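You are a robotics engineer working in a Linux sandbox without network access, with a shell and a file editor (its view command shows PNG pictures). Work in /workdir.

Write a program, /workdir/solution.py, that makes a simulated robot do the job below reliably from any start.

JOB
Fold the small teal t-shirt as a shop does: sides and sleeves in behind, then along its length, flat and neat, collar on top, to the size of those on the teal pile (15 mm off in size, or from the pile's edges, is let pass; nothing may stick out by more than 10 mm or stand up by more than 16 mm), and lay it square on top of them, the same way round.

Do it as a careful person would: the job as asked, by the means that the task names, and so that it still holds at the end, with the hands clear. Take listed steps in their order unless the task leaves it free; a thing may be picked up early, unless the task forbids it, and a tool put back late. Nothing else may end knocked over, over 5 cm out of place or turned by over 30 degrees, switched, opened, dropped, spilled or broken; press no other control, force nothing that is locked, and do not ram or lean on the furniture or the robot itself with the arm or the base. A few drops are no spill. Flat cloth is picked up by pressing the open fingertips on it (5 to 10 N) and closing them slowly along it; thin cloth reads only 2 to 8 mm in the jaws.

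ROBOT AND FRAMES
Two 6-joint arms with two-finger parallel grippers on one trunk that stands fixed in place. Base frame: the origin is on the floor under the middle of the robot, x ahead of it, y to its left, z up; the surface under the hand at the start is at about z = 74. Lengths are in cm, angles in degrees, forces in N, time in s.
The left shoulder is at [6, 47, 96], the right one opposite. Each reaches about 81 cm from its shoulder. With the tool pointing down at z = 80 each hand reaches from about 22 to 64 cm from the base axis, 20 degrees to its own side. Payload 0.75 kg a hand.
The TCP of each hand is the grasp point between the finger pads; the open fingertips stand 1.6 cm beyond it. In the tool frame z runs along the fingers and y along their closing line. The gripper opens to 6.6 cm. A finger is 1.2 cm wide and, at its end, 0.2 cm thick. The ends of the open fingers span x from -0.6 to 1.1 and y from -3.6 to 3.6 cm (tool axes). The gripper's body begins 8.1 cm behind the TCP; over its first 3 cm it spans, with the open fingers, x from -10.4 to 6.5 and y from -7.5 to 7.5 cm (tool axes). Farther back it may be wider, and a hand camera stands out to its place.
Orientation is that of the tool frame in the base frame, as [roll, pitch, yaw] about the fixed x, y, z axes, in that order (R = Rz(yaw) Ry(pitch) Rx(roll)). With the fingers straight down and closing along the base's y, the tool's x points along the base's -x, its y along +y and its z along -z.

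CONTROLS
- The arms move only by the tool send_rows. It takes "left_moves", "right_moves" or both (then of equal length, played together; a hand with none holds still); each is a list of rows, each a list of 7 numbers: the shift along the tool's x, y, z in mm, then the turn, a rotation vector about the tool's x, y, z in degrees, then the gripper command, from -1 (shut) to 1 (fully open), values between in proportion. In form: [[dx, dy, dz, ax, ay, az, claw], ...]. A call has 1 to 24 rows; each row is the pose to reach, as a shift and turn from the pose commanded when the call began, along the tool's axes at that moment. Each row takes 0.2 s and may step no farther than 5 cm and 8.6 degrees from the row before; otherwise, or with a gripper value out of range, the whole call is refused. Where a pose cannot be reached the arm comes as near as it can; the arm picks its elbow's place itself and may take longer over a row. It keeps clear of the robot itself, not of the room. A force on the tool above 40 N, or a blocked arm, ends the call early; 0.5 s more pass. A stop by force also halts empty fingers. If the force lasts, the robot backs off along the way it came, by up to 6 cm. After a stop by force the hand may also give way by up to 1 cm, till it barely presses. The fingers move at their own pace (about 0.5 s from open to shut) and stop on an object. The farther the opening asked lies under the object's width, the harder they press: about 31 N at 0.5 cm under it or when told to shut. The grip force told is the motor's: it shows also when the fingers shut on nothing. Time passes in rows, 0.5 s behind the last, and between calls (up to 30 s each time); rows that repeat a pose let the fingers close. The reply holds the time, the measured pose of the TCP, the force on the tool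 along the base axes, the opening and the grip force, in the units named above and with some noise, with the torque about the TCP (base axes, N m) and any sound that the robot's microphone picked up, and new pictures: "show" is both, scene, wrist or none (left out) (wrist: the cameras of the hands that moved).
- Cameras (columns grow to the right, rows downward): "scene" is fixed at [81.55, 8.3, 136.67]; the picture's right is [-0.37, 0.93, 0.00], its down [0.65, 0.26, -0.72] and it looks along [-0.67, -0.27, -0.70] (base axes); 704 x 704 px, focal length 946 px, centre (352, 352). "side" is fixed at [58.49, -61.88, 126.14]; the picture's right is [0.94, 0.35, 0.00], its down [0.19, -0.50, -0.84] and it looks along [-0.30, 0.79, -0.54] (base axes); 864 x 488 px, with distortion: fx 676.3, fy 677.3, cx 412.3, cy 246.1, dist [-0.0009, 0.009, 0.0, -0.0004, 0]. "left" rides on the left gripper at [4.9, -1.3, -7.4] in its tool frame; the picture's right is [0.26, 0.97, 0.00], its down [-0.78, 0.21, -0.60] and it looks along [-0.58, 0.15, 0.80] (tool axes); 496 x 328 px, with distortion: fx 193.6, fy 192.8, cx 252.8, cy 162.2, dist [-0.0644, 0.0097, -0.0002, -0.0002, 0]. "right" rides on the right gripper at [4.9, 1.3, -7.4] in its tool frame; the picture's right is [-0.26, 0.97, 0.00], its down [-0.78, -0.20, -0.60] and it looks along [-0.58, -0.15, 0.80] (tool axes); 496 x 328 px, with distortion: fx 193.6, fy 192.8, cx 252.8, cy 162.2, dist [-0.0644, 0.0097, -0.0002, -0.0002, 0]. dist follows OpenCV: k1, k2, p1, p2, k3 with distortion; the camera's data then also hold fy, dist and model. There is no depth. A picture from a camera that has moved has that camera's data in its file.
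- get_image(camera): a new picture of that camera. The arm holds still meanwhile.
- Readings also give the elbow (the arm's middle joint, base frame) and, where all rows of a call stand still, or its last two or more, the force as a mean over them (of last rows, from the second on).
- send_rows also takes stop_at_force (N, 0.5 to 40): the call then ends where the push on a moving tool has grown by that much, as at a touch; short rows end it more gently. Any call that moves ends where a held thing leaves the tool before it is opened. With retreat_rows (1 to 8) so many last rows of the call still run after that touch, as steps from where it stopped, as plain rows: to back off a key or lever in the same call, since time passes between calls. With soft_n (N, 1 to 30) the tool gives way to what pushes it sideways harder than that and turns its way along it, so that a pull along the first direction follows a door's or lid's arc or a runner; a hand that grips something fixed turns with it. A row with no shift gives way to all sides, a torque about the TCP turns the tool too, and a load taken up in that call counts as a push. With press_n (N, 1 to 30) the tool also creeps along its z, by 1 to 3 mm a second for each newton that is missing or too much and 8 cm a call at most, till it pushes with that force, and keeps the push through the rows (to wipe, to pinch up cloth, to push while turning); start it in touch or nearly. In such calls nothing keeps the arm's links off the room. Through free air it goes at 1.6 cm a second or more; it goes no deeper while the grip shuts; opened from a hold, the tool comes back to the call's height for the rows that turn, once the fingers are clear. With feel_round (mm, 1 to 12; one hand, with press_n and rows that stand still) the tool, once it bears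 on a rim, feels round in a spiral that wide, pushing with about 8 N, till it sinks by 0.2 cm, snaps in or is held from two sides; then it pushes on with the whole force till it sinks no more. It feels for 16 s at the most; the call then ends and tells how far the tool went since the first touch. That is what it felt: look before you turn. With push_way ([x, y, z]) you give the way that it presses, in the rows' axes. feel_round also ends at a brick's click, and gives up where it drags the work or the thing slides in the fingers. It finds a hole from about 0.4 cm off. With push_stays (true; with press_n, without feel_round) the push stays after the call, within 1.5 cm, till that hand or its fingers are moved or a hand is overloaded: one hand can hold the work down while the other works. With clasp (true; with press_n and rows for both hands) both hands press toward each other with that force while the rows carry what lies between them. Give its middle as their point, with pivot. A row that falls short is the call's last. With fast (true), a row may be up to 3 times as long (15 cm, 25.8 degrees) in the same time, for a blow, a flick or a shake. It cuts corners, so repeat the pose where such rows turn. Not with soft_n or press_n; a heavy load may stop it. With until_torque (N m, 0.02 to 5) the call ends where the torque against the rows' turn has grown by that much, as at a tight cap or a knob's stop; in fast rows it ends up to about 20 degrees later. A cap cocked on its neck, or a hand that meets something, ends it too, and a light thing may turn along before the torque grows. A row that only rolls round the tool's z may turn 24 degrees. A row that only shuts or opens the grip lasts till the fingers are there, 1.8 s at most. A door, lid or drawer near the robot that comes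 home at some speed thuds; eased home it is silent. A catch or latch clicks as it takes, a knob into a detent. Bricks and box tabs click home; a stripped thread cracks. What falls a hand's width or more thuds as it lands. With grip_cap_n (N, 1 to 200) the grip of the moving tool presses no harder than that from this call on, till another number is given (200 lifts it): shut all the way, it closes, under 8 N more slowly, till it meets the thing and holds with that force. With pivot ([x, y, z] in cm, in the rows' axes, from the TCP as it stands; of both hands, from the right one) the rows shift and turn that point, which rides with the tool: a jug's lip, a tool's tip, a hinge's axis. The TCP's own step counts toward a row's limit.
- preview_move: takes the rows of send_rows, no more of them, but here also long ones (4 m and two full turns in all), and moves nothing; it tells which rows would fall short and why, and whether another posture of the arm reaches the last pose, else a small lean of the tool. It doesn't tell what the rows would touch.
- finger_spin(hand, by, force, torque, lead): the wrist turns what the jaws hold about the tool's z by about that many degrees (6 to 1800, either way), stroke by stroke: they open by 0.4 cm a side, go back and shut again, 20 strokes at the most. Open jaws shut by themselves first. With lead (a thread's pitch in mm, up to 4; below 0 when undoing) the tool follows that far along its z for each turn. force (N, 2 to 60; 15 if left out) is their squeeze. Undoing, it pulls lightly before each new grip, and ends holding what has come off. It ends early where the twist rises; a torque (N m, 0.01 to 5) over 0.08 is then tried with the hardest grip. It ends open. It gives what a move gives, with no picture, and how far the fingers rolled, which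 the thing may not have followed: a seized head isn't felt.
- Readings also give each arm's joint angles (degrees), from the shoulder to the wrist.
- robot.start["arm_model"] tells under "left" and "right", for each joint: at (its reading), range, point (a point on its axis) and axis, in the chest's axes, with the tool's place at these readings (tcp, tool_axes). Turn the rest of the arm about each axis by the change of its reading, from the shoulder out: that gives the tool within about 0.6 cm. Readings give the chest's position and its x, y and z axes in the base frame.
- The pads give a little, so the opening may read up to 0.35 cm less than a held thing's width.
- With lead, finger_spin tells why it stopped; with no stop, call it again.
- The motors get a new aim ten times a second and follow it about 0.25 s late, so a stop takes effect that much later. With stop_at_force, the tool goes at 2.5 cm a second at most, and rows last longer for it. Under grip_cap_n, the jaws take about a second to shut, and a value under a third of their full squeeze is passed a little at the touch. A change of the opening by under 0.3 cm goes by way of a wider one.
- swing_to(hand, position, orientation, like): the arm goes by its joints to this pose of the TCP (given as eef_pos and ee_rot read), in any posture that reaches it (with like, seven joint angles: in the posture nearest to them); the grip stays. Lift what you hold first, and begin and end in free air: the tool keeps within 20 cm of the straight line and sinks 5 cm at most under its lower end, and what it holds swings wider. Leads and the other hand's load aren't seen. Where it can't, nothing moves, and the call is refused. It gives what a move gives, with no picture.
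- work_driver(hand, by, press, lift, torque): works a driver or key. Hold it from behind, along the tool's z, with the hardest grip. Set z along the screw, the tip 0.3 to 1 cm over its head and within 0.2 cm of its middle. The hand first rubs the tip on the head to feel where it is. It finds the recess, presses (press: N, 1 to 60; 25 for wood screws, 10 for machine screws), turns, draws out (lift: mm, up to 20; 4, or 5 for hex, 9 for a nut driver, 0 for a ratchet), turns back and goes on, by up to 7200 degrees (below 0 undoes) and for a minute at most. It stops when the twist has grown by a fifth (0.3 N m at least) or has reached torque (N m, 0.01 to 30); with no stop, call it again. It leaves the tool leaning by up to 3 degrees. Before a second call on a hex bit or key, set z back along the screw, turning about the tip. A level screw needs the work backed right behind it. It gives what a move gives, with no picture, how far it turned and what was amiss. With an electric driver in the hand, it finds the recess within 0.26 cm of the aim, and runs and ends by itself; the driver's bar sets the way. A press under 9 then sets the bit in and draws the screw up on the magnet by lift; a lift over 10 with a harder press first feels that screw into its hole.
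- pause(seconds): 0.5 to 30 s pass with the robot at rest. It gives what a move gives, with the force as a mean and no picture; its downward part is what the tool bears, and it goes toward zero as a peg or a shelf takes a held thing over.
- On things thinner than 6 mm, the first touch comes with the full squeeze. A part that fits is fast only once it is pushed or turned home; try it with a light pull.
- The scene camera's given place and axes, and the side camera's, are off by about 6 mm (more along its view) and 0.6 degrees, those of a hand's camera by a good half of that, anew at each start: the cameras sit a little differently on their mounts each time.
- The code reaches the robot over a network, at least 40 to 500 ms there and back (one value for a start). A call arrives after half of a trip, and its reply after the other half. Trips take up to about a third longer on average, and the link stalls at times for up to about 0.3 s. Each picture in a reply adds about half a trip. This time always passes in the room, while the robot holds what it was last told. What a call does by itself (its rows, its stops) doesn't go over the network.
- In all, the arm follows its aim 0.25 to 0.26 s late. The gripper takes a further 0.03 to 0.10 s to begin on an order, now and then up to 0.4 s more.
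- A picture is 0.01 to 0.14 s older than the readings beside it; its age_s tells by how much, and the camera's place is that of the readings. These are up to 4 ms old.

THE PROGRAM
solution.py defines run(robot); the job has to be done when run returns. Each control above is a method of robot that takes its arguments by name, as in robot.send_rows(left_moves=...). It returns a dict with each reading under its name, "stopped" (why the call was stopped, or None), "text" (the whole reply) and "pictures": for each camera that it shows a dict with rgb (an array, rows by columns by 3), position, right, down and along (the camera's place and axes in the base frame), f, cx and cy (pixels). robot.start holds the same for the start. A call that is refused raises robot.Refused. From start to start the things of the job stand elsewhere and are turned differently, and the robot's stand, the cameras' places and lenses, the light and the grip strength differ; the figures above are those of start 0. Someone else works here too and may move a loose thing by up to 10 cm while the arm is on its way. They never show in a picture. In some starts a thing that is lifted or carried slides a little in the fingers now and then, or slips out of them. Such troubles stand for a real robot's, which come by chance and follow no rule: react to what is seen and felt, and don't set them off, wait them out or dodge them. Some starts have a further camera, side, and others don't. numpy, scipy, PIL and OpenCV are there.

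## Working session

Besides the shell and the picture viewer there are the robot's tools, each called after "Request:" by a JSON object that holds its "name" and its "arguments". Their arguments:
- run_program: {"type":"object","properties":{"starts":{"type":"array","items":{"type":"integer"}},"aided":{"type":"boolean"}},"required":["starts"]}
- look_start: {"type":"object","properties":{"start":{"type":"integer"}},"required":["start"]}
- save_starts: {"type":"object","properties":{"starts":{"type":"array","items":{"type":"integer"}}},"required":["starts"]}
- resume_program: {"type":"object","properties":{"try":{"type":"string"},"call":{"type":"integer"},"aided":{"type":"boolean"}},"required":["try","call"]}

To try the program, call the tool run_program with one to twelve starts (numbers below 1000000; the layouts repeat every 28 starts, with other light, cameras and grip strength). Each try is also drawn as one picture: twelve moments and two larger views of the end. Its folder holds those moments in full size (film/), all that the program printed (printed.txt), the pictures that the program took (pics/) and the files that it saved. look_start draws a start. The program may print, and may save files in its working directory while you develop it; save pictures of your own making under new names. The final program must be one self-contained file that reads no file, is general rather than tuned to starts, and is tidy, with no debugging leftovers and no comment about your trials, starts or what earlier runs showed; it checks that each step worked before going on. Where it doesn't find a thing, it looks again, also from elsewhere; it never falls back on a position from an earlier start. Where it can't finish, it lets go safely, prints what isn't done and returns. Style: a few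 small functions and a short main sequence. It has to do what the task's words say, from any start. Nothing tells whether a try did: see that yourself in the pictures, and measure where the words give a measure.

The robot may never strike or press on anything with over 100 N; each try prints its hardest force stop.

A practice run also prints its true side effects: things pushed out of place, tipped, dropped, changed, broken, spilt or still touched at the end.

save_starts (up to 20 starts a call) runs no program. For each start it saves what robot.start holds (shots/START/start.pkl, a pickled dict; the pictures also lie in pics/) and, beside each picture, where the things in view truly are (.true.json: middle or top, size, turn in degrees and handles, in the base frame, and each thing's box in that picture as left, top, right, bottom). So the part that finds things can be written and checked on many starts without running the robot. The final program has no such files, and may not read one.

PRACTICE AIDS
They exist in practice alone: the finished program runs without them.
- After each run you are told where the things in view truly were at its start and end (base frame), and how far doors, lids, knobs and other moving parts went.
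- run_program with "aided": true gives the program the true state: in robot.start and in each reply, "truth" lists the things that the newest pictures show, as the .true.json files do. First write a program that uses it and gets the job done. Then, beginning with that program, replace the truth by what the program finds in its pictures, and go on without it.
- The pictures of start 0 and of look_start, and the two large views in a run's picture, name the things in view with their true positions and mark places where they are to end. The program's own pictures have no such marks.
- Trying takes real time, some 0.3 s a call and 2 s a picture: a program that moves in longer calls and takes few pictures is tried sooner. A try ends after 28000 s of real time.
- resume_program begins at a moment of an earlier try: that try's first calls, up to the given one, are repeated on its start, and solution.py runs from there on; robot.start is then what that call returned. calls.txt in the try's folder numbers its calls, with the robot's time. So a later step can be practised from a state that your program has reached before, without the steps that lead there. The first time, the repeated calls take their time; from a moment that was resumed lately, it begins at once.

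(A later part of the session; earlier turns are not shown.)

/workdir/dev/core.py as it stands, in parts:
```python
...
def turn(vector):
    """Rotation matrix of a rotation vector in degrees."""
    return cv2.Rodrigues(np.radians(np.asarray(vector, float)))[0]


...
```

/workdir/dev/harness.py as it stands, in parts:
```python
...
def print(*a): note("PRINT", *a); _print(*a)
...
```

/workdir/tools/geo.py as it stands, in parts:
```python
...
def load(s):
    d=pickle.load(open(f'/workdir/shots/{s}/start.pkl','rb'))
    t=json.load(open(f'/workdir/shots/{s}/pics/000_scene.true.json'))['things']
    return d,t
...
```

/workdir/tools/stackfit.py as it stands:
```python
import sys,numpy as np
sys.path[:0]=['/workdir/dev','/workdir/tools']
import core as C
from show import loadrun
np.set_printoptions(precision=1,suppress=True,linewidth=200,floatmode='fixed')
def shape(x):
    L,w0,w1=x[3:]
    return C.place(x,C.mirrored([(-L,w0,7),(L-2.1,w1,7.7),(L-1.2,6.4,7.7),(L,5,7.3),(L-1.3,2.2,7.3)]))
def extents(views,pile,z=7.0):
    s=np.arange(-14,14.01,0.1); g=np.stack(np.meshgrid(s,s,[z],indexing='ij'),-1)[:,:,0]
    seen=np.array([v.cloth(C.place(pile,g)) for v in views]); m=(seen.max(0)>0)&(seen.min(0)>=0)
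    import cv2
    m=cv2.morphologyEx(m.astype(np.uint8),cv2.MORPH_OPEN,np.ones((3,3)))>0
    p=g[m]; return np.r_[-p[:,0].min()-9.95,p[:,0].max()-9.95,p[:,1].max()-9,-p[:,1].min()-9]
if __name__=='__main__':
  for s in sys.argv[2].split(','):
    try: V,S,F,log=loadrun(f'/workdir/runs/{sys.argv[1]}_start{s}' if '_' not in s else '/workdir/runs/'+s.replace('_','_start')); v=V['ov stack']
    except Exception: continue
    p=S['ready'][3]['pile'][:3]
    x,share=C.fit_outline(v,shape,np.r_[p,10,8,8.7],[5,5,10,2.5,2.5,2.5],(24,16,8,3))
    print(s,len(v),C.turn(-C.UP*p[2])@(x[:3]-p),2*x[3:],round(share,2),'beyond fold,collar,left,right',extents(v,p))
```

View /workdir/tmp/s_039_0.png

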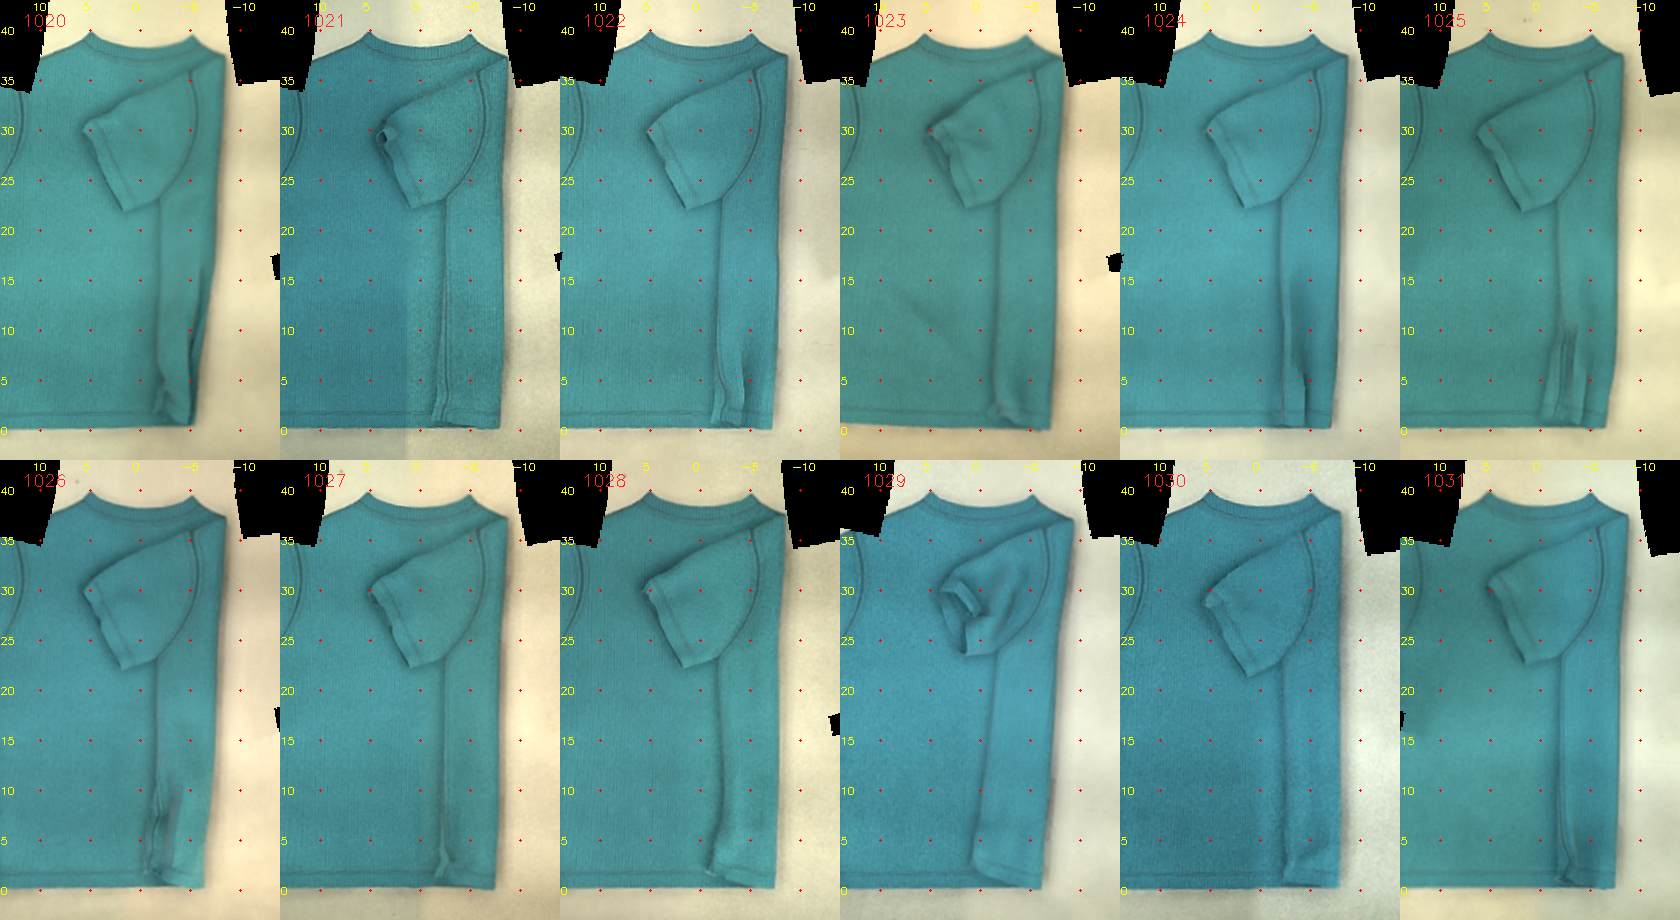

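View /workdir/tmp/s_039_1.png

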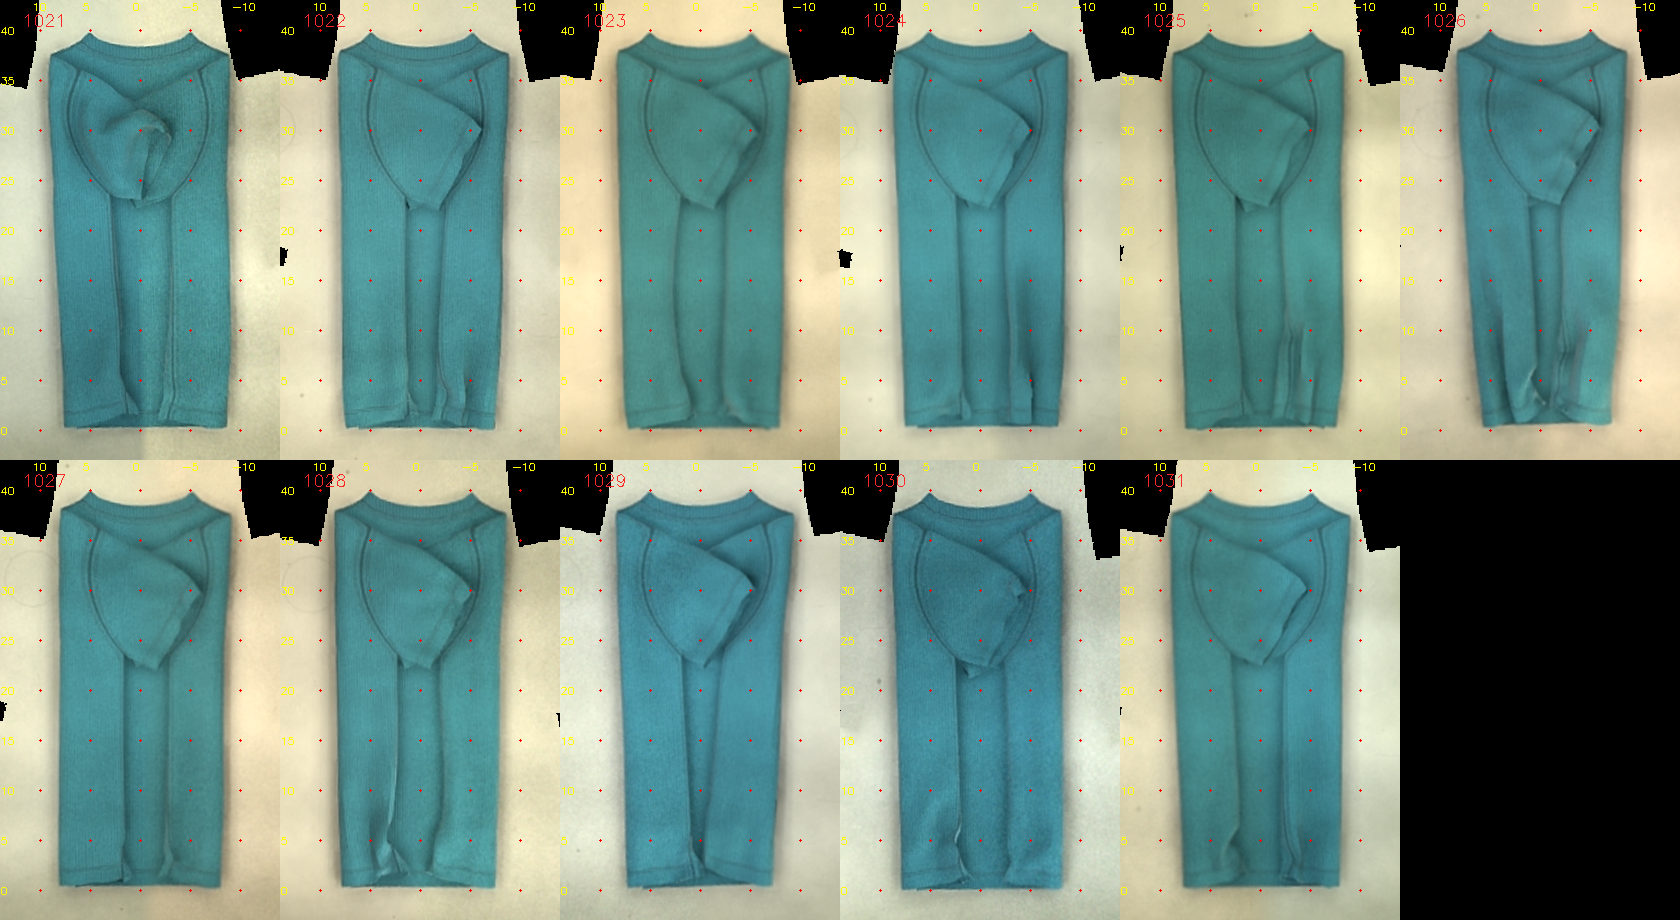

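View /workdir/tmp/s_039_2.png

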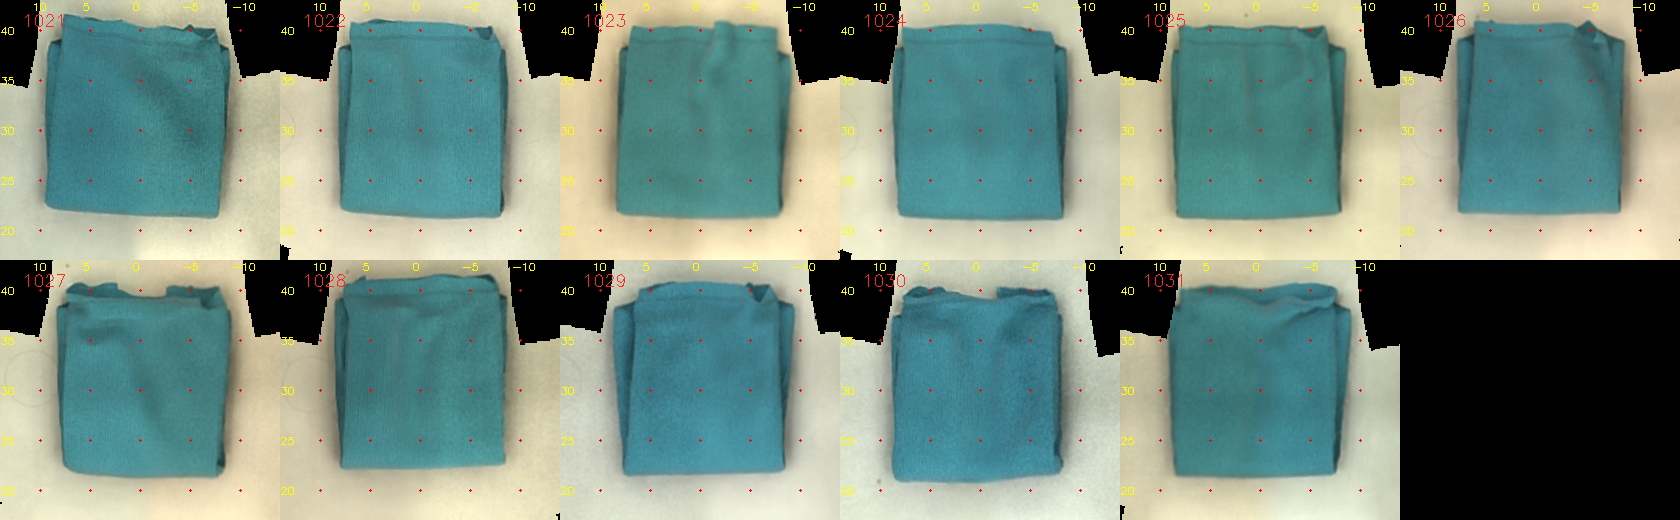

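```bash
cd /workdir; for v in 20 21 22 23 24 25; do echo "== v$v"; cat dev/v$v.py | cut -c1-260; done; cat dev/harness.py; cat tools/widths.py tools/flare.py
```

```text
== v20
T = [(7.3, 6.5, 2), (7.3, 4, 2), (-6, 6.3, 4)]
S = [(3.5, 6.8, 4), (11.5, 7.2, 5)]
VAR = {11: dict(), 19: dict(hb=1.2, fold=(9.6, 8.8)), 27: dict(roll=15), 6: dict(spats=S), 23: dict(tpats=T, hb=1.2), 8: dict(lb=1.4, hu=2.0),
       25: dict(fold=(9.6, 8.1)), 22: dict(spats=S, tpats=T, hb=1.8), 15: dict(lh=128, lin=0.9, hb=1.2, hu=1.1), 4: dict(tpats=T), 12: dict(spats=S, lb=1.4, fold=(9.6, 8.8)), 20: dict(roll=15, fold=(9.6, 8.1), tv=7.0)}
== v21
S = [(11.5, 7, 5), (3.5, 6.8, 4)]
VAR = {27: dict(spats=S), 0: dict(spats=S), 9: dict(tv=5.5), 13: dict(tv=5.5, spats=S), 3: dict(tb=3.6, end=-10.3), 24: dict(tb=3.6, end=-10.3, spats=S)}
== v22
W = dict(cfold=9.9, hfold=9.2); D = dict(hdip=4.5); B = dict(qz=0.6, qv=9.2); T = dict(qalong=[4, -4.5])
VAR = {27: {**W, **D}, 15: {**W, **D, **B}, 24: {**D}, 20: {**D, **B}, 4: {**W, **D, **T}, 22: {**W, **D, **B},
       13: {**W, **D}, 12: {**W, **T, "hdip": 6}, 11: {**B, "hdip": 6}, 19: {**W, "hdip": 6}, 23: {**W, **B, "hdip": 6}, 7: {**W, "hdip": 3.5, "hb": 1.9}}
== v23
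def nudge(hands, pile, kind, way):
    H = PILE_HEIGHT
    if kind[0] == "2": cs = {n: ((5, 5 * s), pointing(pile[2] - 90 * s, 42), 4) for n, s in SIDE.items()}; pw = (-UP @ pointing(0, 42)).tolist()
    elif kind[0] == "c": cs = {"right": ((7.3, 0), pointing(pile[2]), 5)}; pw = [0, 0, 1]
    else: cs = {"right": ((3.5, 0), pointing(pile[2]), OPEN)}; pw = [0, 0, 1]
    def st(n, t, z):
        (u, v), rot, o = cs[n]; R = turn(UP * t * way * 3.5)
        return place(pile, R @ [u + 10, v, z] - [10, 0, 0]), R @ rot, o
    hands.go({n: [st(n, 0, H + 9), st(n, 0, H + 5), st(n, 0, H + 1.8)] for n in cs}, 12)
    hands.move({n: [(*hands[n].tip(), cs[n][2])] * 7 for n in cs}, press_n=1.5 if kind[1] == "l" else 3, push_way=pw)
    z = {n: hands[n].tip()[0][2] - TABLE for n in cs}
    note("pressed at", [round(v - H, 2) for v in z.values()])
    if kind[1] == "p": hands.move({n: [st(n, 1, z[n])] * 2 for n in cs}, 3, press_n=3, push_way=pw)
    elif kind[1] == "l": hands.move({n: [st(n, 1, z[n])] * 2 for n in cs}, 3, press_n=1, push_way=pw)
    else: hands.move({n: [st(n, 0, z[n] + 0.35)] * 2 + [st(n, 1, z[n] + 0.35)] * 2 for n in cs}, 3)
    note("nudge", kind, way)
    mark(hands, "nudging", "right")
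    hands.go({n: [st(n, 1, H + 3), st(n, 1, H + 9)] for n in cs}, 10)
    mark(hands, "nudged", "right")
    park(hands)
def put_on_pile(hands, packet):
    home = find_pile(hands)
    pile = move_pile(hands, home, shared_place(home), pile_outline, (2.2, 2.2, 10))
    top = persist(hands, stack, fetch_packet, packet, pile)
    t = [x for x in hands.robot.truth if "neck" in x][0]
    way = -2 * np.sign((np.array(t["neck"]) - place(pile, (0, 0, 0))) @ heading(pile[2] + 90))
    for i, kind in enumerate(P["kinds"]):
        nudge(hands, pile, kind, way * (-1) ** i)
        locate(hands, "shirt on the pile", stacked_outline, np.r_[pile, 10, 8, 9], look_over_pile)
K = [["1p", "2u"], ["1u", "2p"], ["2p", "1l"], ["2u", "cp"], ["cp", "1u"], ["1l", "cu"]]
VAR = {s: dict(kinds=K[i % 6], tv=6.5 if i % 4 < 2 else 6) for i, s in enumerate([11, 27, 19, 6, 1, 2, 5, 14, 16, 17, 21, 26])}
== v24
_stack = stack
def stack(hands, packet, pile):
    du, dv, da = P["miss"]
    pivot = place(pile, (-10 + du, dv, 0))
    wrong = np.r_[(pivot + 10 * heading(pile[2] + da))[:2], pile[2] + da]
    _stack(hands, packet, wrong)
    mark(hands, "truepile", pile=pile)
M = [(0, 0, 6), (0, 0, -6), (-1.6, 0, 0), (1.6, 0, 0), (0, 1.5, 0), (0, -1.5, 0), (-1, 0, 5), (1, 0, -5), (0, 0, 9), (0, 0, -9), (-1, -1, 0), (0, 0.7, 4)]
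P["miss"] = M[0]
VAR = {s: dict(miss=M[i]) for i, s in enumerate([0, 3, 7, 8, 9, 10, 13, 15, 18, 20, 23, 24])}
== v25
_inspect = inspect_stack
def inspect_stack(hands, pile):
    top, off = _inspect(hands, pile)
    return top + [0.5, -1.5, -6, 0, 0, 0], 2.2


# ---------------------------------------------------------------- practice harness
import pickle, time, traceback, base64
RESUME = None
KEYS = {0: [49.9, -12.0, 43.7, -49.2], 1: [42.5, -3.0, 34.5, -43.9], 2: [44.9, -7.0, 33.1, -36.4], 3: [44.9, -2.0, 35.8, -37.5], 4: [41.0, 2.0, 33.9, -37.0], 5: [44.9, 3.0, 44.8, -35.6], 6: [40.3, -1.3, 31.0, -42.5], 7: [44.9, -7.0, 40.0, -40.5], 8: [43.6, -1.8, 35.0, -37.4], 9: [39.9, -12.0, 34.9, -47.1], 10: [44.9, -2.0, 40.2, -38.5], 11: [40.7, 2.9, 29.6, -37.3], 12: [44.9, -2.0, 45.5, -37.9], 13: [44.9, -12.0, 44.8, -47.9], 14: [40.9, 4.0, 32.7, -37.7], 15: [45.1, -7.7, 42.1, -48.8], 16: [39.3, 1.5, 43.1, -39.7], 17: [39.6, -6.1, 35.9, -47.8], 18: [39.9, -7.0, 37.3, -43.3], 19: [39.9, -7.0, 30.1, -37.5], 20: [42.3, -2.2, 31.5, -41.1], 21: [39.9, -2.0, 36.7, -40.5], 22: [47.0, -10.9, 34.7, -52.2], 23: [47.4, 5.2, 39.6, -36.6], 24: [47.1, -8.6, 43.6, -45.5], 25: [49.9, -12.0, 50.4, -49.1], 26: [44.9, -2.0, 36.0, -37.2], 27: [39.9, -12.0, 32.7, -47.5]}
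VAR = {}
_print = print
def print(*a): note("PRINT", *a); _print(*a)
LOG, NOTES, T0 = [], [], time.time()
def note(*a):
    NOTES.append(f"[{len([l for l in LOG if l[0] == 'call'])} {time.time() - T0:.0f}s] " + " ".join(str(np.round(x, 2).tolist()) if isinstance(x, (np.ndarray, float)) else str(x) for x in a))
    open("notes.txt", "w").write("\n".join(NOTES) + "\n")
class Spy:
    def __init__(self, robot):
        self.robot, self.start, self.Refused = robot, robot.start, robot.Refused
        self.truth = robot.start.get("truth"); self.last = robot.start
    def __getattr__(self, name):
        def call(**kw):
            r = getattr(self.robot, name)(**kw)
            self.truth = r.get("truth") or self.truth
            if "clock" in r: self.last = r
            LOG.append(("call", name, kw, {k: v for k, v in r.items() if k != "pictures"}, time.time() - T0))
            if r["stopped"] or "short" in r["text"]: note("!!", r["stopped"], [l for l in r["text"].split("\n") if "short" in l])
            return r
        return call
def layout(robot):
    t = robot.start["truth"]
    return min(KEYS, key=lambda i: np.abs(np.array(KEYS[i]) - (t[0]["centre"][:2] + t[1]["centre"][:2])).sum())
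_look = Hands.look
def look_logged(self, name):
    v = _look(self, name); LOG.append(("view", name, {**v.picture, "rgb": cv2.imencode(".jpg", v.picture["rgb"], [1, 97, cv2.IMWRITE_JPEG_SAMPLING_FACTOR, cv2.IMWRITE_JPEG_SAMPLING_FACTOR_444])[1]}, v.q, None, None, len([l for l in LOG if l[0] == 'call']))); return v
Hands.look = look_logged
def mark(hands, tag, *cams, **state):
    LOG.append(("mark", tag))
    for c in cams:
        if c in SIDE: hands.look(c)
        else:
            try: hands.robot.get_image(camera=c)
            except hands.robot.Refused: pass
    r = hands.robot.last
    note(tag, "t", r.get("clock"), *[x for a in hands.arms.values() for x in (a.name[0], a.tip()[0], "err", a.tip()[0] - a.goal[0], "gap", a.gap, "Fz", r[a.name + "_wrist_force"][2])])
    for t in hands.robot.truth or []:
        if (cams or tag[:3] == "fit") and "neck" in t: note("      truth", t["own_corners"], t["neck"], t["top_z"])
    if tag in ("fit pile", "shoved", "placed", "nudged", "fit stack", "done"): note("      pile", [t["centre"] + [round(t["yaw"] + 90, 1)] for t in hands.robot.truth or [] if "neck" not in t])
    LOG.append(("state", tag, len([l for l in LOG if l[0] == 'call']), {n: dict(a.__dict__) for n, a in hands.arms.items()}, state))
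def dump(): pickle.dump(LOG, open("log.pkl", "wb"))
_run = run
def run(robot):
    if "truth" in robot.start: P.update(VAR.get(layout(robot), {}))
    note(P)
    try: _run(Spy(robot))
    except Exception: note(traceback.format_exc()); print(traceback.format_exc()[-300:])
    finally: note("end"); dump()
def DRY(robot):
    Grip.find_edge = lambda self, view: None
    real, t = search, robot.start["truth"][1]
    globals()["search"] = lambda views, shape, guess, reach, turns: real(views, shape, guess, reach, turns) if reach == 30 else np.r_[t["centre"][:2], t["yaw"] + 90] if reach == 22 else guess
def resumed(robot):
    hands = Hands.__new__(Hands); hands.robot = robot; hands.arms = {}
    for n, d in RESUME[1].items():
        hands.arms[n] = Arm.__new__(Arm); hands.arms[n].__dict__.update(d)
    return hands
def profile(hands, frame, base, tag):
    hands.move({n: [(place(frame, (0, s * v, base + h)), pointing(frame[2] - 90 * s, lean), OPEN) for v, h, lean in ((11, 10, 40), (14, 4, 58), (14, 4, 58))] for n, s in SIDE.items()})
    mark(hands, tag, "left", "right", "side", frame=frame, base=base)
    hands.move({n: [(place(frame, (-4, s * 11, base + 9)), pointing(frame[2] - 90 * s, 40), OPEN)] for n, s in SIDE.items()})
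def tagged(what, x):
    if what == "shirt": return {3: "shirt", 5: "side-1", 7: "side1"}[len(x)]
    return {"folded shirt": "packet" if abs(x[2]) < 40 else "turned", "shirt on the pile": "stack"}.get(what, what)
P = dict(off=1.4, cfold=9.55, hfold=9.1, roll=22, sb=1.6, hu=1.7, hb=1.75, lay=1.7, lin=1.1, lb=1.8, uf=20.65, tv=6, tb=3.5, end=-9.85, hdip=4.5, lv=0.1,
         spats=[(11.5, 7, 5), (3.5, 6.8, 4)],
         pats=[(-7.3, 7, 2), (-7.3, 3.2, 2), (-1.5, 6.7, 4), (5, 6.7, 3.5), (5, 3.2, 3.5), (-1, 3.2, 4)])
import sys,glob,pickle,numpy as np
sys.path[:0]=['/workdir/dev','/workdir/tools']
import core as C
from show import loadrun
from stackfit import extents
np.set_printoptions(precision=1,suppress=True,linewidth=220,floatmode='fixed',sign=' ')
R=[]
for run in sys.argv[1:]:
  for d in sorted(glob.glob(f'/workdir/runs/{run}_start*')):
    try: V,S,F,log=loadrun(d); v=V['ov stack']
    except Exception: continue
    s=S['fit side1'][3]['x']; pk=S['fit packet'][3]['x']; tk=S['ready'][3]['x']; p=S['ready'][3]['pile'][:3]; e=extents(v,p); st=S['fit stack'][3]['x']
    import re; P=open(d+'/notes.txt').readline(); g=lambda k:(re.findall(f"'{k}': ([-\\d.]+)",P) or ['-'])[0]
    print(d.split('/')[-1].ljust(13),g('cfold'),g('hfold'),g('uf'),g('tv'),g('end'),'strip R h,s L h,s',s[3:],'sum',s[3:5]+s[5:7],'packet',2*pk[3:],'turned',2*tk[3:],'stack',2*st[3:],'len,wid',np.array([19.9+e[0]+e[1],18+e[2]+e[3]]))
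    R.append(np.r_[s[3:5]+s[5:7],2*pk[3:],2*tk[3:],19.9+e[0]+e[1],18+e[2]+e[3]])
R=np.array(R); np.set_printoptions(precision=2); print(R.mean(0),R.std(0)); print(np.corrcoef(R.T)[-2:])
"""flare.py RUN...: hem flap corners (left,right) and neck, sideways, at each stage"""
import sys,glob,pickle,re,numpy as np
sys.path[:0]=['/workdir/dev']
import core as C
np.set_printoptions(precision=1,suppress=True,linewidth=220,floatmode='fixed',sign=' ')
for run in [a for a in sys.argv[1:] if a!='-v']:
  R=[]
  for d in sorted(glob.glob(f'/workdir/runs/{run}_start*')):
    log=pickle.load(open(d+'/log.pkl','rb')); truth=None; o={}
    for l in log:
        if l[0]=='call' and l[3].get('truth') and any('neck' in x for x in l[3]['truth']): truth=[x for x in l[3]['truth'] if 'neck' in x][0]
        if l[0]=='state':
            if l[1]=='ready': pile=l[4]['pile']
            f={'fit side1':lambda:l[4]['x'],'ready':lambda:l[4]['x'][:3]-[0,0,180],'hung':lambda:pile,'patted':lambda:pile}.get(l[1])
            if f and l[1] not in o:
                f=f(); loc=lambda p:((np.array(p)-[f[0],f[1],74])@C.turn(C.UP*f[2]))[1]
                o[l[1]]=np.r_[sorted([loc(c) for c in truth['own_corners'][:2]])[::-1],loc(truth['neck'])]
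                if l[1]=='fit side1': o['w']=f[[5,3,6,4]]
    r=np.concatenate([o.get(k,np.full(3,np.nan)) for k in('w','fit side1','ready','hung','patted')]); R.append(r)
    if '-v' in sys.argv: print(d.split('start')[-1].rjust(4),r[:4],*r[4:].reshape(-1,3))
  for f in(np.nanmean,np.nanstd): r=f(R,0); print(run,'hemL,R,shL,R',r[:4],*r[4:].reshape(-1,3))
```

```bash
cd /workdir; timeout 500 python tools/widths.py 034 024 | cut -c1-220; timeout 60 python tools/flare.py 034 | cut -c1-260
```

```text
034_start756  9.55 7.5 20.65 5.8 -9.85 strip R h,s L h,s [ 8.0  8.4  6.2  8.3] sum [ 14.2  16.7] packet [ 19.6  16.0  16.6] turned [ 19.1  16.1  17.3] stack [ 20.3  16.7  16.7] len,wid [ 20.1  16.9]
034_start757  9.85 7.9 20.65 5.8 -9.85 strip R h,s L h,s [ 8.0  8.7  7.3  8.7] sum [ 15.4  17.5] packet [ 19.4  16.3  17.4] turned [ 18.9  16.5  17.6] stack [ 19.9  16.0  17.5] len,wid [ 19.9  17.0]
034_start758  9.55 8.3 20.65 5.8 -9.85 strip R h,s L h,s [ 7.4  8.5  8.3  8.4] sum [ 15.7  16.9] packet [ 19.9  16.2  17.3] turned [ 19.5  16.9  16.9] stack [ 20.1  15.8  18.6] len,wid [ 20.3  17.9]
034_start759  9.55 7.5 20.65 5.8 -9.85 strip R h,s L h,s [ 7.6  7.9  7.0  8.9] sum [ 14.6  16.8] packet [ 19.6  16.2  16.0] turned [ 19.2  16.8  15.8] stack [ 20.4  16.6  16.8] len,wid [ 20.7  16.9]
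034_start761  9.85 7.5 20.65 5.8 -9.85 strip R h,s L h,s [ 6.6  9.1  7.6  8.9] sum [ 14.2  18.0] packet [ 19.6  16.3  18.1] turned [ 19.2  16.7  17.8] stack [ 20.3  16.1  17.0] len,wid [ 20.0  17.1]
034_start763  9.85 8.3 20.65 5.8 -9.85 strip R h,s L h,s [ 8.5  8.5  6.9  9.1] sum [ 15.4  17.6] packet [ 19.2  16.5  18.4] turned [ 19.1  16.7  18.5] stack [ 20.5  17.1  17.9] len,wid [ 20.3  17.9]
034_start766  9.55 7.9 20.65 5.8 -9.85 strip R h,s L h,s [ 8.1  8.6  7.9  8.9] sum [ 16.0  17.6] packet [ 19.2  17.2  17.4] turned [ 19.2  17.9  17.5] stack [ 20.4  17.1  17.9] len,wid [ 19.6  17.6]
034_start767  9.85 7.5 20.65 5.8 -9.85 strip R h,s L h,s [ 7.4  8.9  6.9  9.3] sum [ 14.2  18.2] packet [ 19.4  16.3  18.9] turned [ 19.2  16.4  18.7] stack [ 20.5  16.3  18.8] len,wid [ 20.4  18.5]
034_start768  9.85 7.9 20.65 5.8 -9.85 strip R h,s L h,s [ 8.2  9.1  7.7  8.7] sum [ 15.9  17.8] packet [ 19.6  17.5  17.0] turned [ 19.4  18.4  17.3] stack [ 20.6  17.0  18.7] len,wid [ 21.2  18.7]
034_start772  9.55 8.3 20.65 5.8 -9.85 strip R h,s L h,s [ 8.1  8.3  7.7  8.6] sum [ 15.7  16.9] packet [ 19.1  16.4  17.1] turned [ 19.1  16.5  17.4] stack [ 20.4  16.0  17.4] len,wid [ 20.1  17.4]
034_start775  9.85 8.3 20.65 5.8 -9.85 strip R h,s L h,s [ 8.1  8.7  7.4  8.8] sum [ 15.5  17.5] packet [ 19.6  16.5  17.8] turned [ 19.2  16.6  18.0] stack [ 20.1  15.9  19.4] len,wid [ 20.3  18.9]
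034_start776  9.55 7.9 20.65 5.8 -9.85 strip R h,s L h,s [ 8.0  8.3  7.6  8.7] sum [ 15.6  17.0] packet [ 19.2  16.4  17.2] turned [ 19.0  17.6  16.5] stack [ 20.1  16.6  18.0] len,wid [ 20.2  18.2]
024_start700  9.55 9.1 20.65 6 -9.85 strip R h,s L h,s [ 8.5  8.3  7.3  8.1] sum [ 15.8  16.4] packet [ 19.1  16.3  17.3] turned [ 18.8  17.1  17.9] stack [ 20.1  15.6  18.9] len,wid [ 20.0  19.2]
024_start703  9.55 9.1 20.65 6 -9.85 strip R h,s L h,s [ 8.9  8.4  8.6  9.5] sum [ 17.5  17.9] packet [ 19.6  18.3  17.6] turned [ 19.6  19.5  17.7] stack [ 19.9  18.0  19.5] len,wid [ 19.8  19.3]
024_start707  9.55 9.1 20.65 6 -9.85 strip R h,s L h,s [ 9.1  8.1  7.0  8.4] sum [ 16.1  16.5] packet [ 19.3  16.4  17.0] turned [ 19.1  17.7  17.4] stack [ 20.3  16.5  19.8] len,wid [ 20.8  19.3]
024_start708  9.55 9.1 20.65 6 -9.85 strip R h,s L h,s [ 8.3  8.3  8.3  8.5] sum [ 16.6  16.8] packet [ 18.9  16.4  18.2] turned [ 19.3  17.1  18.7] stack [ 19.9  15.9  18.7] len,wid [ 20.3  18.1]
024_start709  9.55 9.1 20.65 6 -9.85 strip R h,s L h,s [ 8.5  9.4  7.8  8.3] sum [ 16.3  17.7] packet [ 18.4  17.6  17.7] turned [ 18.5  17.9  18.2] stack [ 20.4  17.5  19.8] len,wid [ 20.1  19.6]
024_start710  9.55 9.1 20.65 6 -9.85 strip R h,s L h,s [ 8.4  8.1  8.4  8.2] sum [ 16.9  16.3] packet [ 19.1  16.7  16.9] turned [ 19.1  17.3  17.5] stack [ 20.2  16.6  18.3] len,wid [ 19.8  18.0]
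024_start713  9.55 9.1 20.65 6 -9.85 strip R h,s L h,s [ 8.5  8.5  8.1  8.4] sum [ 16.5  16.9] packet [ 19.3  16.4  17.5] turned [ 19.4  16.9  17.5] stack [ 20.1  16.2  19.0] len,wid [ 20.0  18.6]
024_start715  9.55 9.1 20.65 6 -9.85 strip R h,s L h,s [ 8.5  8.4  7.8  8.3] sum [ 16.3  16.6] packet [ 19.3  16.5  17.5] turned [ 19.1  17.1  17.9] stack [ 20.2  16.3  19.2] len,wid [ 19.5  18.4]
024_start718  9.55 9.1 20.65 6 -9.85 strip R h,s L h,s [ 8.9  8.6  8.0  9.3] sum [ 16.9  17.9] packet [ 19.4  17.7  18.3] turned [ 19.2  19.0  18.6] stack [ 20.2  17.4  19.7] len,wid [ 19.7  19.3]
024_start720  9.55 9.1 20.65 6 -9.85 strip R h,s L h,s [ 8.1  8.3  7.8  8.7] sum [ 15.8  17.0] packet [ 19.3  16.5  17.6] turned [ 19.0  17.3  18.0] stack [ 20.3  16.8  19.2] len,wid [ 20.1  19.0]
024_start723  9.55 9.1 20.65 6 -9.85 strip R h,s L h,s [ 8.1  8.5  8.2  8.7] sum [ 16.4  17.2] packet [ 19.0  16.3  18.2] turned [ 19.1  17.2  18.3] stack [ 20.1  16.4  19.5] len,wid [ 20.0  18.8]
024_start724  9.55 9.1 20.65 6 -9.85 strip R h,s L h,s [ 8.3  8.1  7.8  8.6] sum [ 16.1  16.7] packet [ 19.4  16.3  17.0] turned [ 19.3  17.2  17.6] stack [ 20.0  17.3  19.1] len,wid [ 20.3  18.8]
[ 15.82  17.18  19.30  16.63  17.51  19.16  17.26  17.70  20.15  18.31] [ 0.84  0.55  0.29  0.56  0.62  0.22  0.79  0.67  0.37  0.82]
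[[-0.32 -0.01  0.23 -0.16 -0.25  0.22 -0.10 -0.29  1.00  0.03]
 [ 0.61  0.08 -0.27  0.50  0.33 -0.11  0.59  0.44  0.03  1.00]]
034 hemL,R,shL,R [ 7.4  7.8  8.8  8.6] [ 1.1 -1.8 -0.1] [ 1.8 -2.6  0.0] [ 2.0 -4.2 -0.9] [ 4.3 -3.4  0.8]
034 hemL,R,shL,R [ 0.5  0.5  0.3  0.3] [ 0.7  0.8  0.3] [ 0.7  1.3  0.2] [ 1.7  1.4  0.7] [ 2.0  1.4  0.6]
```

View /workdir/runs/039_start1031/film.png

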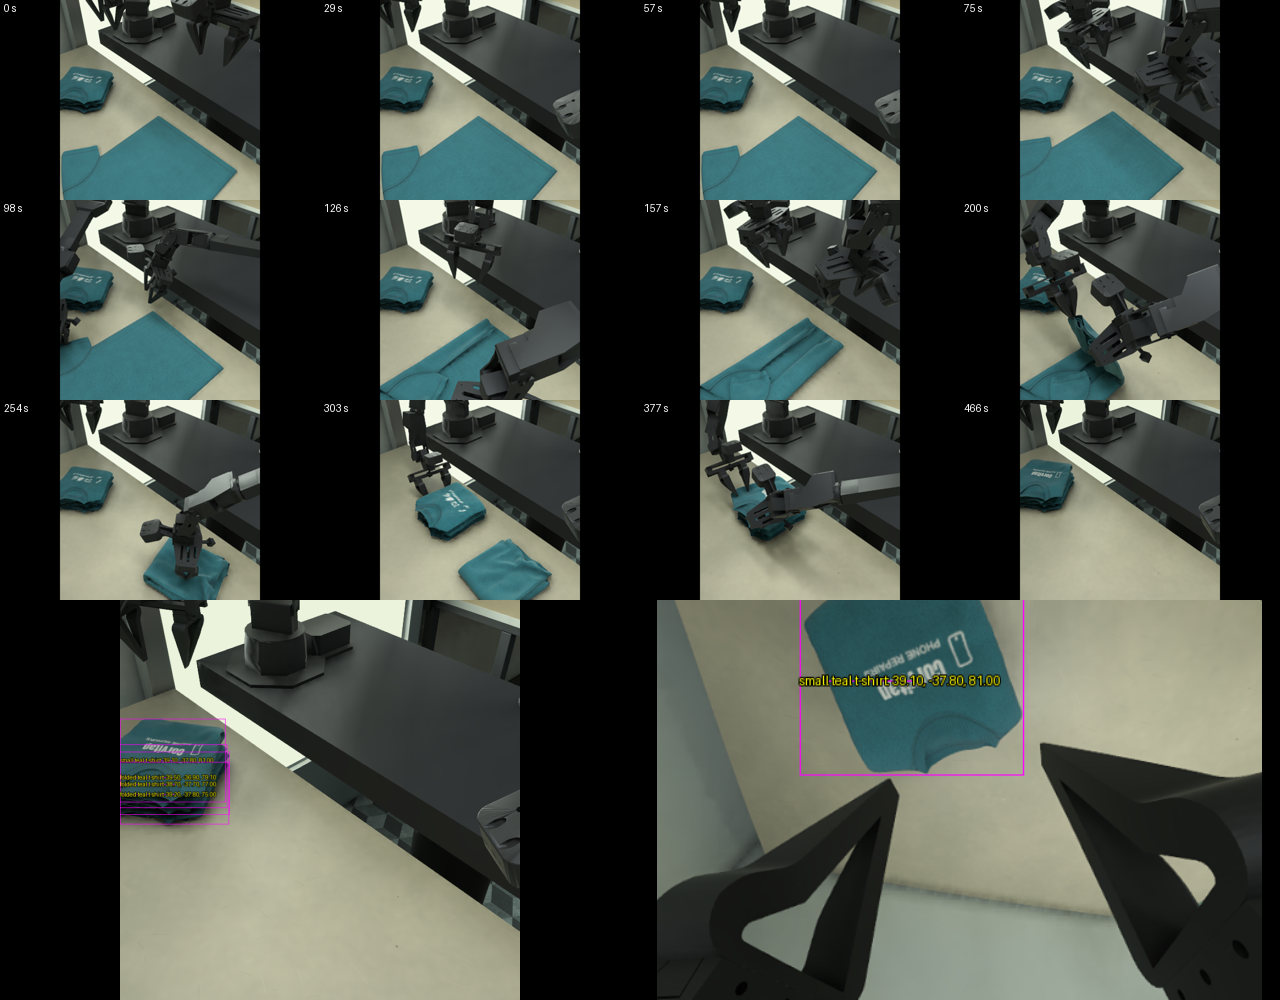

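```bash
cd /workdir; cat > tools/cuffs2.py <<'E'
"""cuffs2.py RUN...: cuff tips (u,v,z rel. neck) at each stage"""
import sys,glob,pickle,re,numpy as np
sys.path[:0]=['/workdir/dev']
import core as C
np.set_printoptions(precision=1,suppress=True,linewidth=250,floatmode='fixed',sign=' ')
ST=('fit side1','fit packet','ready','hung','half','placed','poured','patted')
print(ST)
for run in sys.argv[1:]:
  R=[]
  for d in sorted(glob.glob(f'/workdir/runs/{run}_start*')):
    log=pickle.load(open(d+'/log.pkl','rb')); truth=None; o={}
    for l in log:
        if l[0]=='call' and l[3].get('truth') and any('neck' in x for x in l[3]['truth']): truth=[x for x in l[3]['truth'] if 'neck' in x][0]
        if l[0]=='state' and l[1] in ST and l[1] not in o:
            if l[1]=='ready': pile=l[4]['pile']
            yaw=l[4]['x'][2] if l[1] in ST[:3] else pile[2]+180
            c=(np.array(truth['own_corners'][2:])-truth['neck'])@C.turn(C.UP*yaw)
            o[l[1]]=c[:,1]*[-1,1]
    r=np.concatenate([o.get(k,np.full(2,np.nan)) for k in ST]); R.append(r)
    print(d.split('start')[-1].rjust(4),*r.reshape(-1,2))
  for f in(np.nanmean,np.nanstd): print(run.rjust(4),*f(R,0).reshape(-1,2))
E
python tools/cuffs2.py 034 024 023 2>/dev/null
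```

```text
('fit side1', 'fit packet', 'ready', 'hung', 'half', 'placed', 'poured', 'patted')
 756 [ 6.0  5.2] [ 6.0  5.1] [ 6.0  5.3] [ 6.3  3.5] [ 5.8  4.0] [ 5.2  4.8] [ 5.3  4.5] [ 4.6  5.2]
 757 [ 4.7  4.5] [ 4.6  4.6] [ 4.6  4.9] [ 4.7  4.0] [ 3.4  5.0] [ 3.9  5.3] [ 4.0  5.2] [ 4.2  5.4]
 758 [ 5.2  5.0] [ 5.4  4.7] [ 5.4  5.0] [ 5.7  4.1] [ 5.1  3.9] [ 4.6  4.5] [ 4.5  4.5] [ 4.5  4.6]
 759 [ 5.4  6.3] [ 5.8  6.1] [ 5.4  6.6] [ 4.8  5.3] [ 6.0  4.8] [ 5.3  6.5] [ 5.5  6.4] [ 4.9  6.9]
 761 [ 4.8  4.1] [ 5.2  4.0] [ 5.2  4.2] [ 4.6  3.7] [ 4.1  3.2] [ 3.0  4.0] [ 3.1  4.1] [ 3.5  4.0]
 763 [ 4.3  3.9] [ 4.8  3.8] [ 4.6  4.1] [ 5.2  3.6] [ 4.6  3.7] [ 4.2  4.2] [ 4.3  4.1] [ 4.2  4.2]
 766 [ 4.5  2.2] [ 4.2  2.4] [ 4.1  2.5] [ 4.4  1.8] [ 4.3  1.7] [ 4.0  2.3] [ 3.9  2.3] [ 3.8  2.1]
 767 [ 4.3  3.4] [ 4.2  3.8] [ 4.2  3.8] [ 3.4  3.3] [ 3.5  3.1] [ 3.1  3.4] [ 3.1  3.4] [ 3.2  3.1]
 768 [ 4.7  2.5] [ 4.5  2.8] [ 4.6  3.3] [ 3.9  3.1] [ 3.4  3.2] [ 2.7  4.1] [ 2.7  4.1] [ 2.9  3.4]
 772 [ 5.0  4.8] [ 4.9  5.0] [ 4.9  5.4] [ 5.4  4.6] [ 5.0  4.8] [ 4.8  5.1] [ 4.5  5.2] [ 4.4  5.2]
 775 [ 4.9  4.3] [ 5.1  4.4] [ 5.0  4.6] [ 4.9  3.8] [ 4.1  4.4] [ 3.7  4.5] [ 3.6  4.6] [ 3.8  4.3]
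 776 [ 4.9  4.4] [ 5.1  4.3] [ 5.0  4.7] [ 4.7  4.0] [ 5.0  4.4] [ 4.4  4.8] [ 4.4  4.8] [ 4.8  4.5]
 034 [ 4.9  4.2] [ 5.0  4.3] [ 4.9  4.5] [ 4.8  3.7] [ 4.5  3.8] [ 4.1  4.5] [ 4.1  4.4] [ 4.1  4.4]
 034 [ 0.5  1.1] [ 0.6  1.0] [ 0.5  1.0] [ 0.7  0.8] [ 0.9  0.9] [ 0.8  1.0] [ 0.8  1.0] [ 0.6  1.2]
 700 [ 5.5  4.8] [ 6.0  4.7] [ 5.9  5.0] [ 6.4  4.1] [ nan  nan] [ 6.1  4.3] [ 5.7  4.4] [ 5.5  4.3]
 703 [ 2.4  5.0] [ 2.8  5.1] [ 2.4  5.2] [ 2.5  4.1] [ nan  nan] [ 0.6  5.1] [ 0.7  5.0] [ 1.0  4.8]
 707 [ 5.4  4.9] [ 5.6  4.9] [ 5.3  5.4] [ 4.9  4.5] [ nan  nan] [ 3.8  4.5] [ 3.9  4.4] [ 4.0  4.3]
 708 [ 5.1  3.0] [ 5.4  2.8] [ 5.3  3.5] [ 4.8  3.1] [ nan  nan] [ 4.3  3.7] [ 4.0  4.0] [ 4.1  3.9]
 709 [ 4.9  1.0] [ 4.8  1.0] [ 4.8  1.6] [ 5.3  0.6] [ nan  nan] [ 4.0  1.9] [ 4.1  1.9] [ 4.3  1.8]
 710 [ 4.9  5.7] [ 5.5  5.4] [ 5.6  5.7] [ 5.9  4.9] [ nan  nan] [ 5.3  5.4] [ 4.3  6.4] [ 4.4  6.2]
 713 [ 5.1  4.3] [ 5.3  4.5] [ 5.4  4.6] [ 4.8  3.8] [ nan  nan] [ 4.4  4.7] [ 4.4  4.6] [ 4.4  4.7]
 715 [ 5.5  4.6] [ 6.1  4.2] [ 6.0  4.6] [ 5.3  4.2] [ nan  nan] [ 4.0  5.2] [ 4.0  5.2] [ 4.0  5.2]
 718 [ 3.1  2.7] [ 3.1  2.7] [ 2.9  3.1] [ 3.6  2.2] [ nan  nan] [ 2.2  3.6] [ 2.1  3.6] [ 2.2  3.4]
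 720 [ 4.9  5.0] [ 4.9  5.1] [ 4.9  5.5] [ 4.8  4.4] [ nan  nan] [ 3.3  5.3] [ 3.5  5.2] [ 3.8  5.1]
 723 [ 4.6  3.3] [ 4.5  3.5] [ 4.4  3.6] [ 3.2  3.0] [ nan  nan] [ 2.6  3.9] [ 1.5  5.0] [ 1.4  5.2]
 724 [ 5.0  3.6] [ 5.2  3.7] [ 5.0  4.3] [ 5.7  3.2] [ nan  nan] [ 4.0  5.4] [ 4.3  5.3] [ 4.2  5.3]
 024 [ 4.7  4.0] [ 4.9  4.0] [ 4.8  4.3] [ 4.8  3.5] [ nan  nan] [ 3.7  4.4] [ 3.5  4.6] [ 3.6  4.5]
 024 [ 0.9  1.3] [ 1.0  1.2] [ 1.1  1.1] [ 1.1  1.1] [ nan  nan] [ 1.4  1.0] [ 1.3  1.0] [ 1.3  1.1]
 375 [ 3.4  1.8] [ 3.7  1.8] [ 3.4  1.9] [ 2.7  2.3] [ nan  nan] [ 0.9  3.2] [ 0.9  3.2] [ 1.2  3.0]
 419 [ 4.6  3.1] [ 4.7  3.0] [ 4.6  3.2] [ 4.6  1.9] [ nan  nan] [ 4.0  2.5] [ 3.6  2.8] [ 3.7  3.0]
 439 [ 4.2  3.5] [ 4.2  3.3] [ 3.9  3.9] [ 4.5  2.5] [ nan  nan] [ 3.2  1.5] [ 1.6  2.6] [ 1.7  2.7]
 454 [ 3.8  3.6] [ 3.9  3.6] [ 3.7  4.1] [ 3.5  2.9] [ nan  nan] [ 3.6  2.9] [ 2.4  4.1] [ 2.5  4.1]
 477 [ 4.0  2.7] [ 4.1  2.5] [ 3.9  2.5] [ 4.5  1.2] [ nan  nan] [ 2.0  2.3] [ 2.0  2.3] [ 2.1  2.5]
 506 [ 4.7  4.2] [ 4.6  4.0] [ 4.5  4.4] [ 4.2  3.1] [ nan  nan] [ 3.0  3.4] [ 2.8  3.5] [ 2.7  3.6]
 537 [ 4.3  2.9] [ 4.6  2.7] [ 4.4  2.6] [ 3.4  1.9] [ nan  nan] [ 3.2  2.0] [ 3.2  2.0] [ 2.6  2.5]
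 574 [ 3.7  4.6] [ 3.9  4.0] [ 3.6  4.5] [ 3.3  3.6] [ nan  nan] [ 1.8  3.8] [ 1.9  3.7] [ 2.1  3.7]
 604 [ 4.0  3.7] [ 3.8  3.9] [ 3.6  4.3] [ 3.0  3.8] [ nan  nan] [ 1.7  4.0] [ 1.7  4.1] [ 1.5  4.4]
 633 [ 4.0  3.6] [ 4.2  3.5] [ 3.9  3.8] [ 2.9  3.9] [ nan  nan] [ 2.8  3.6] [ 3.0  3.6] [ 3.2  3.8]
 665 [ 4.1  2.5] [ 4.0  2.7] [ 3.9  2.9] [ 3.0  2.1] [ nan  nan] [ 2.4  2.6] [ 1.6  3.2] [ 1.7  3.2]
 698 [ 4.6  2.9] [ 4.7  2.9] [ 4.6  3.1] [ 4.8  2.3] [ nan  nan] [ 3.6  2.8] [ 3.6  2.8] [ 3.7  3.0]
 023 [ 4.1  3.3] [ 4.2  3.2] [ 4.0  3.4] [ 3.7  2.6] [ nan  nan] [ 2.7  2.9] [ 2.4  3.2] [ 2.4  3.3]
 023 [ 0.4  0.7] [ 0.4  0.7] [ 0.4  0.8] [ 0.7  0.8] [ nan  nan] [ 0.9  0.7] [ 0.8  0.6] [ 0.8  0.6]
```

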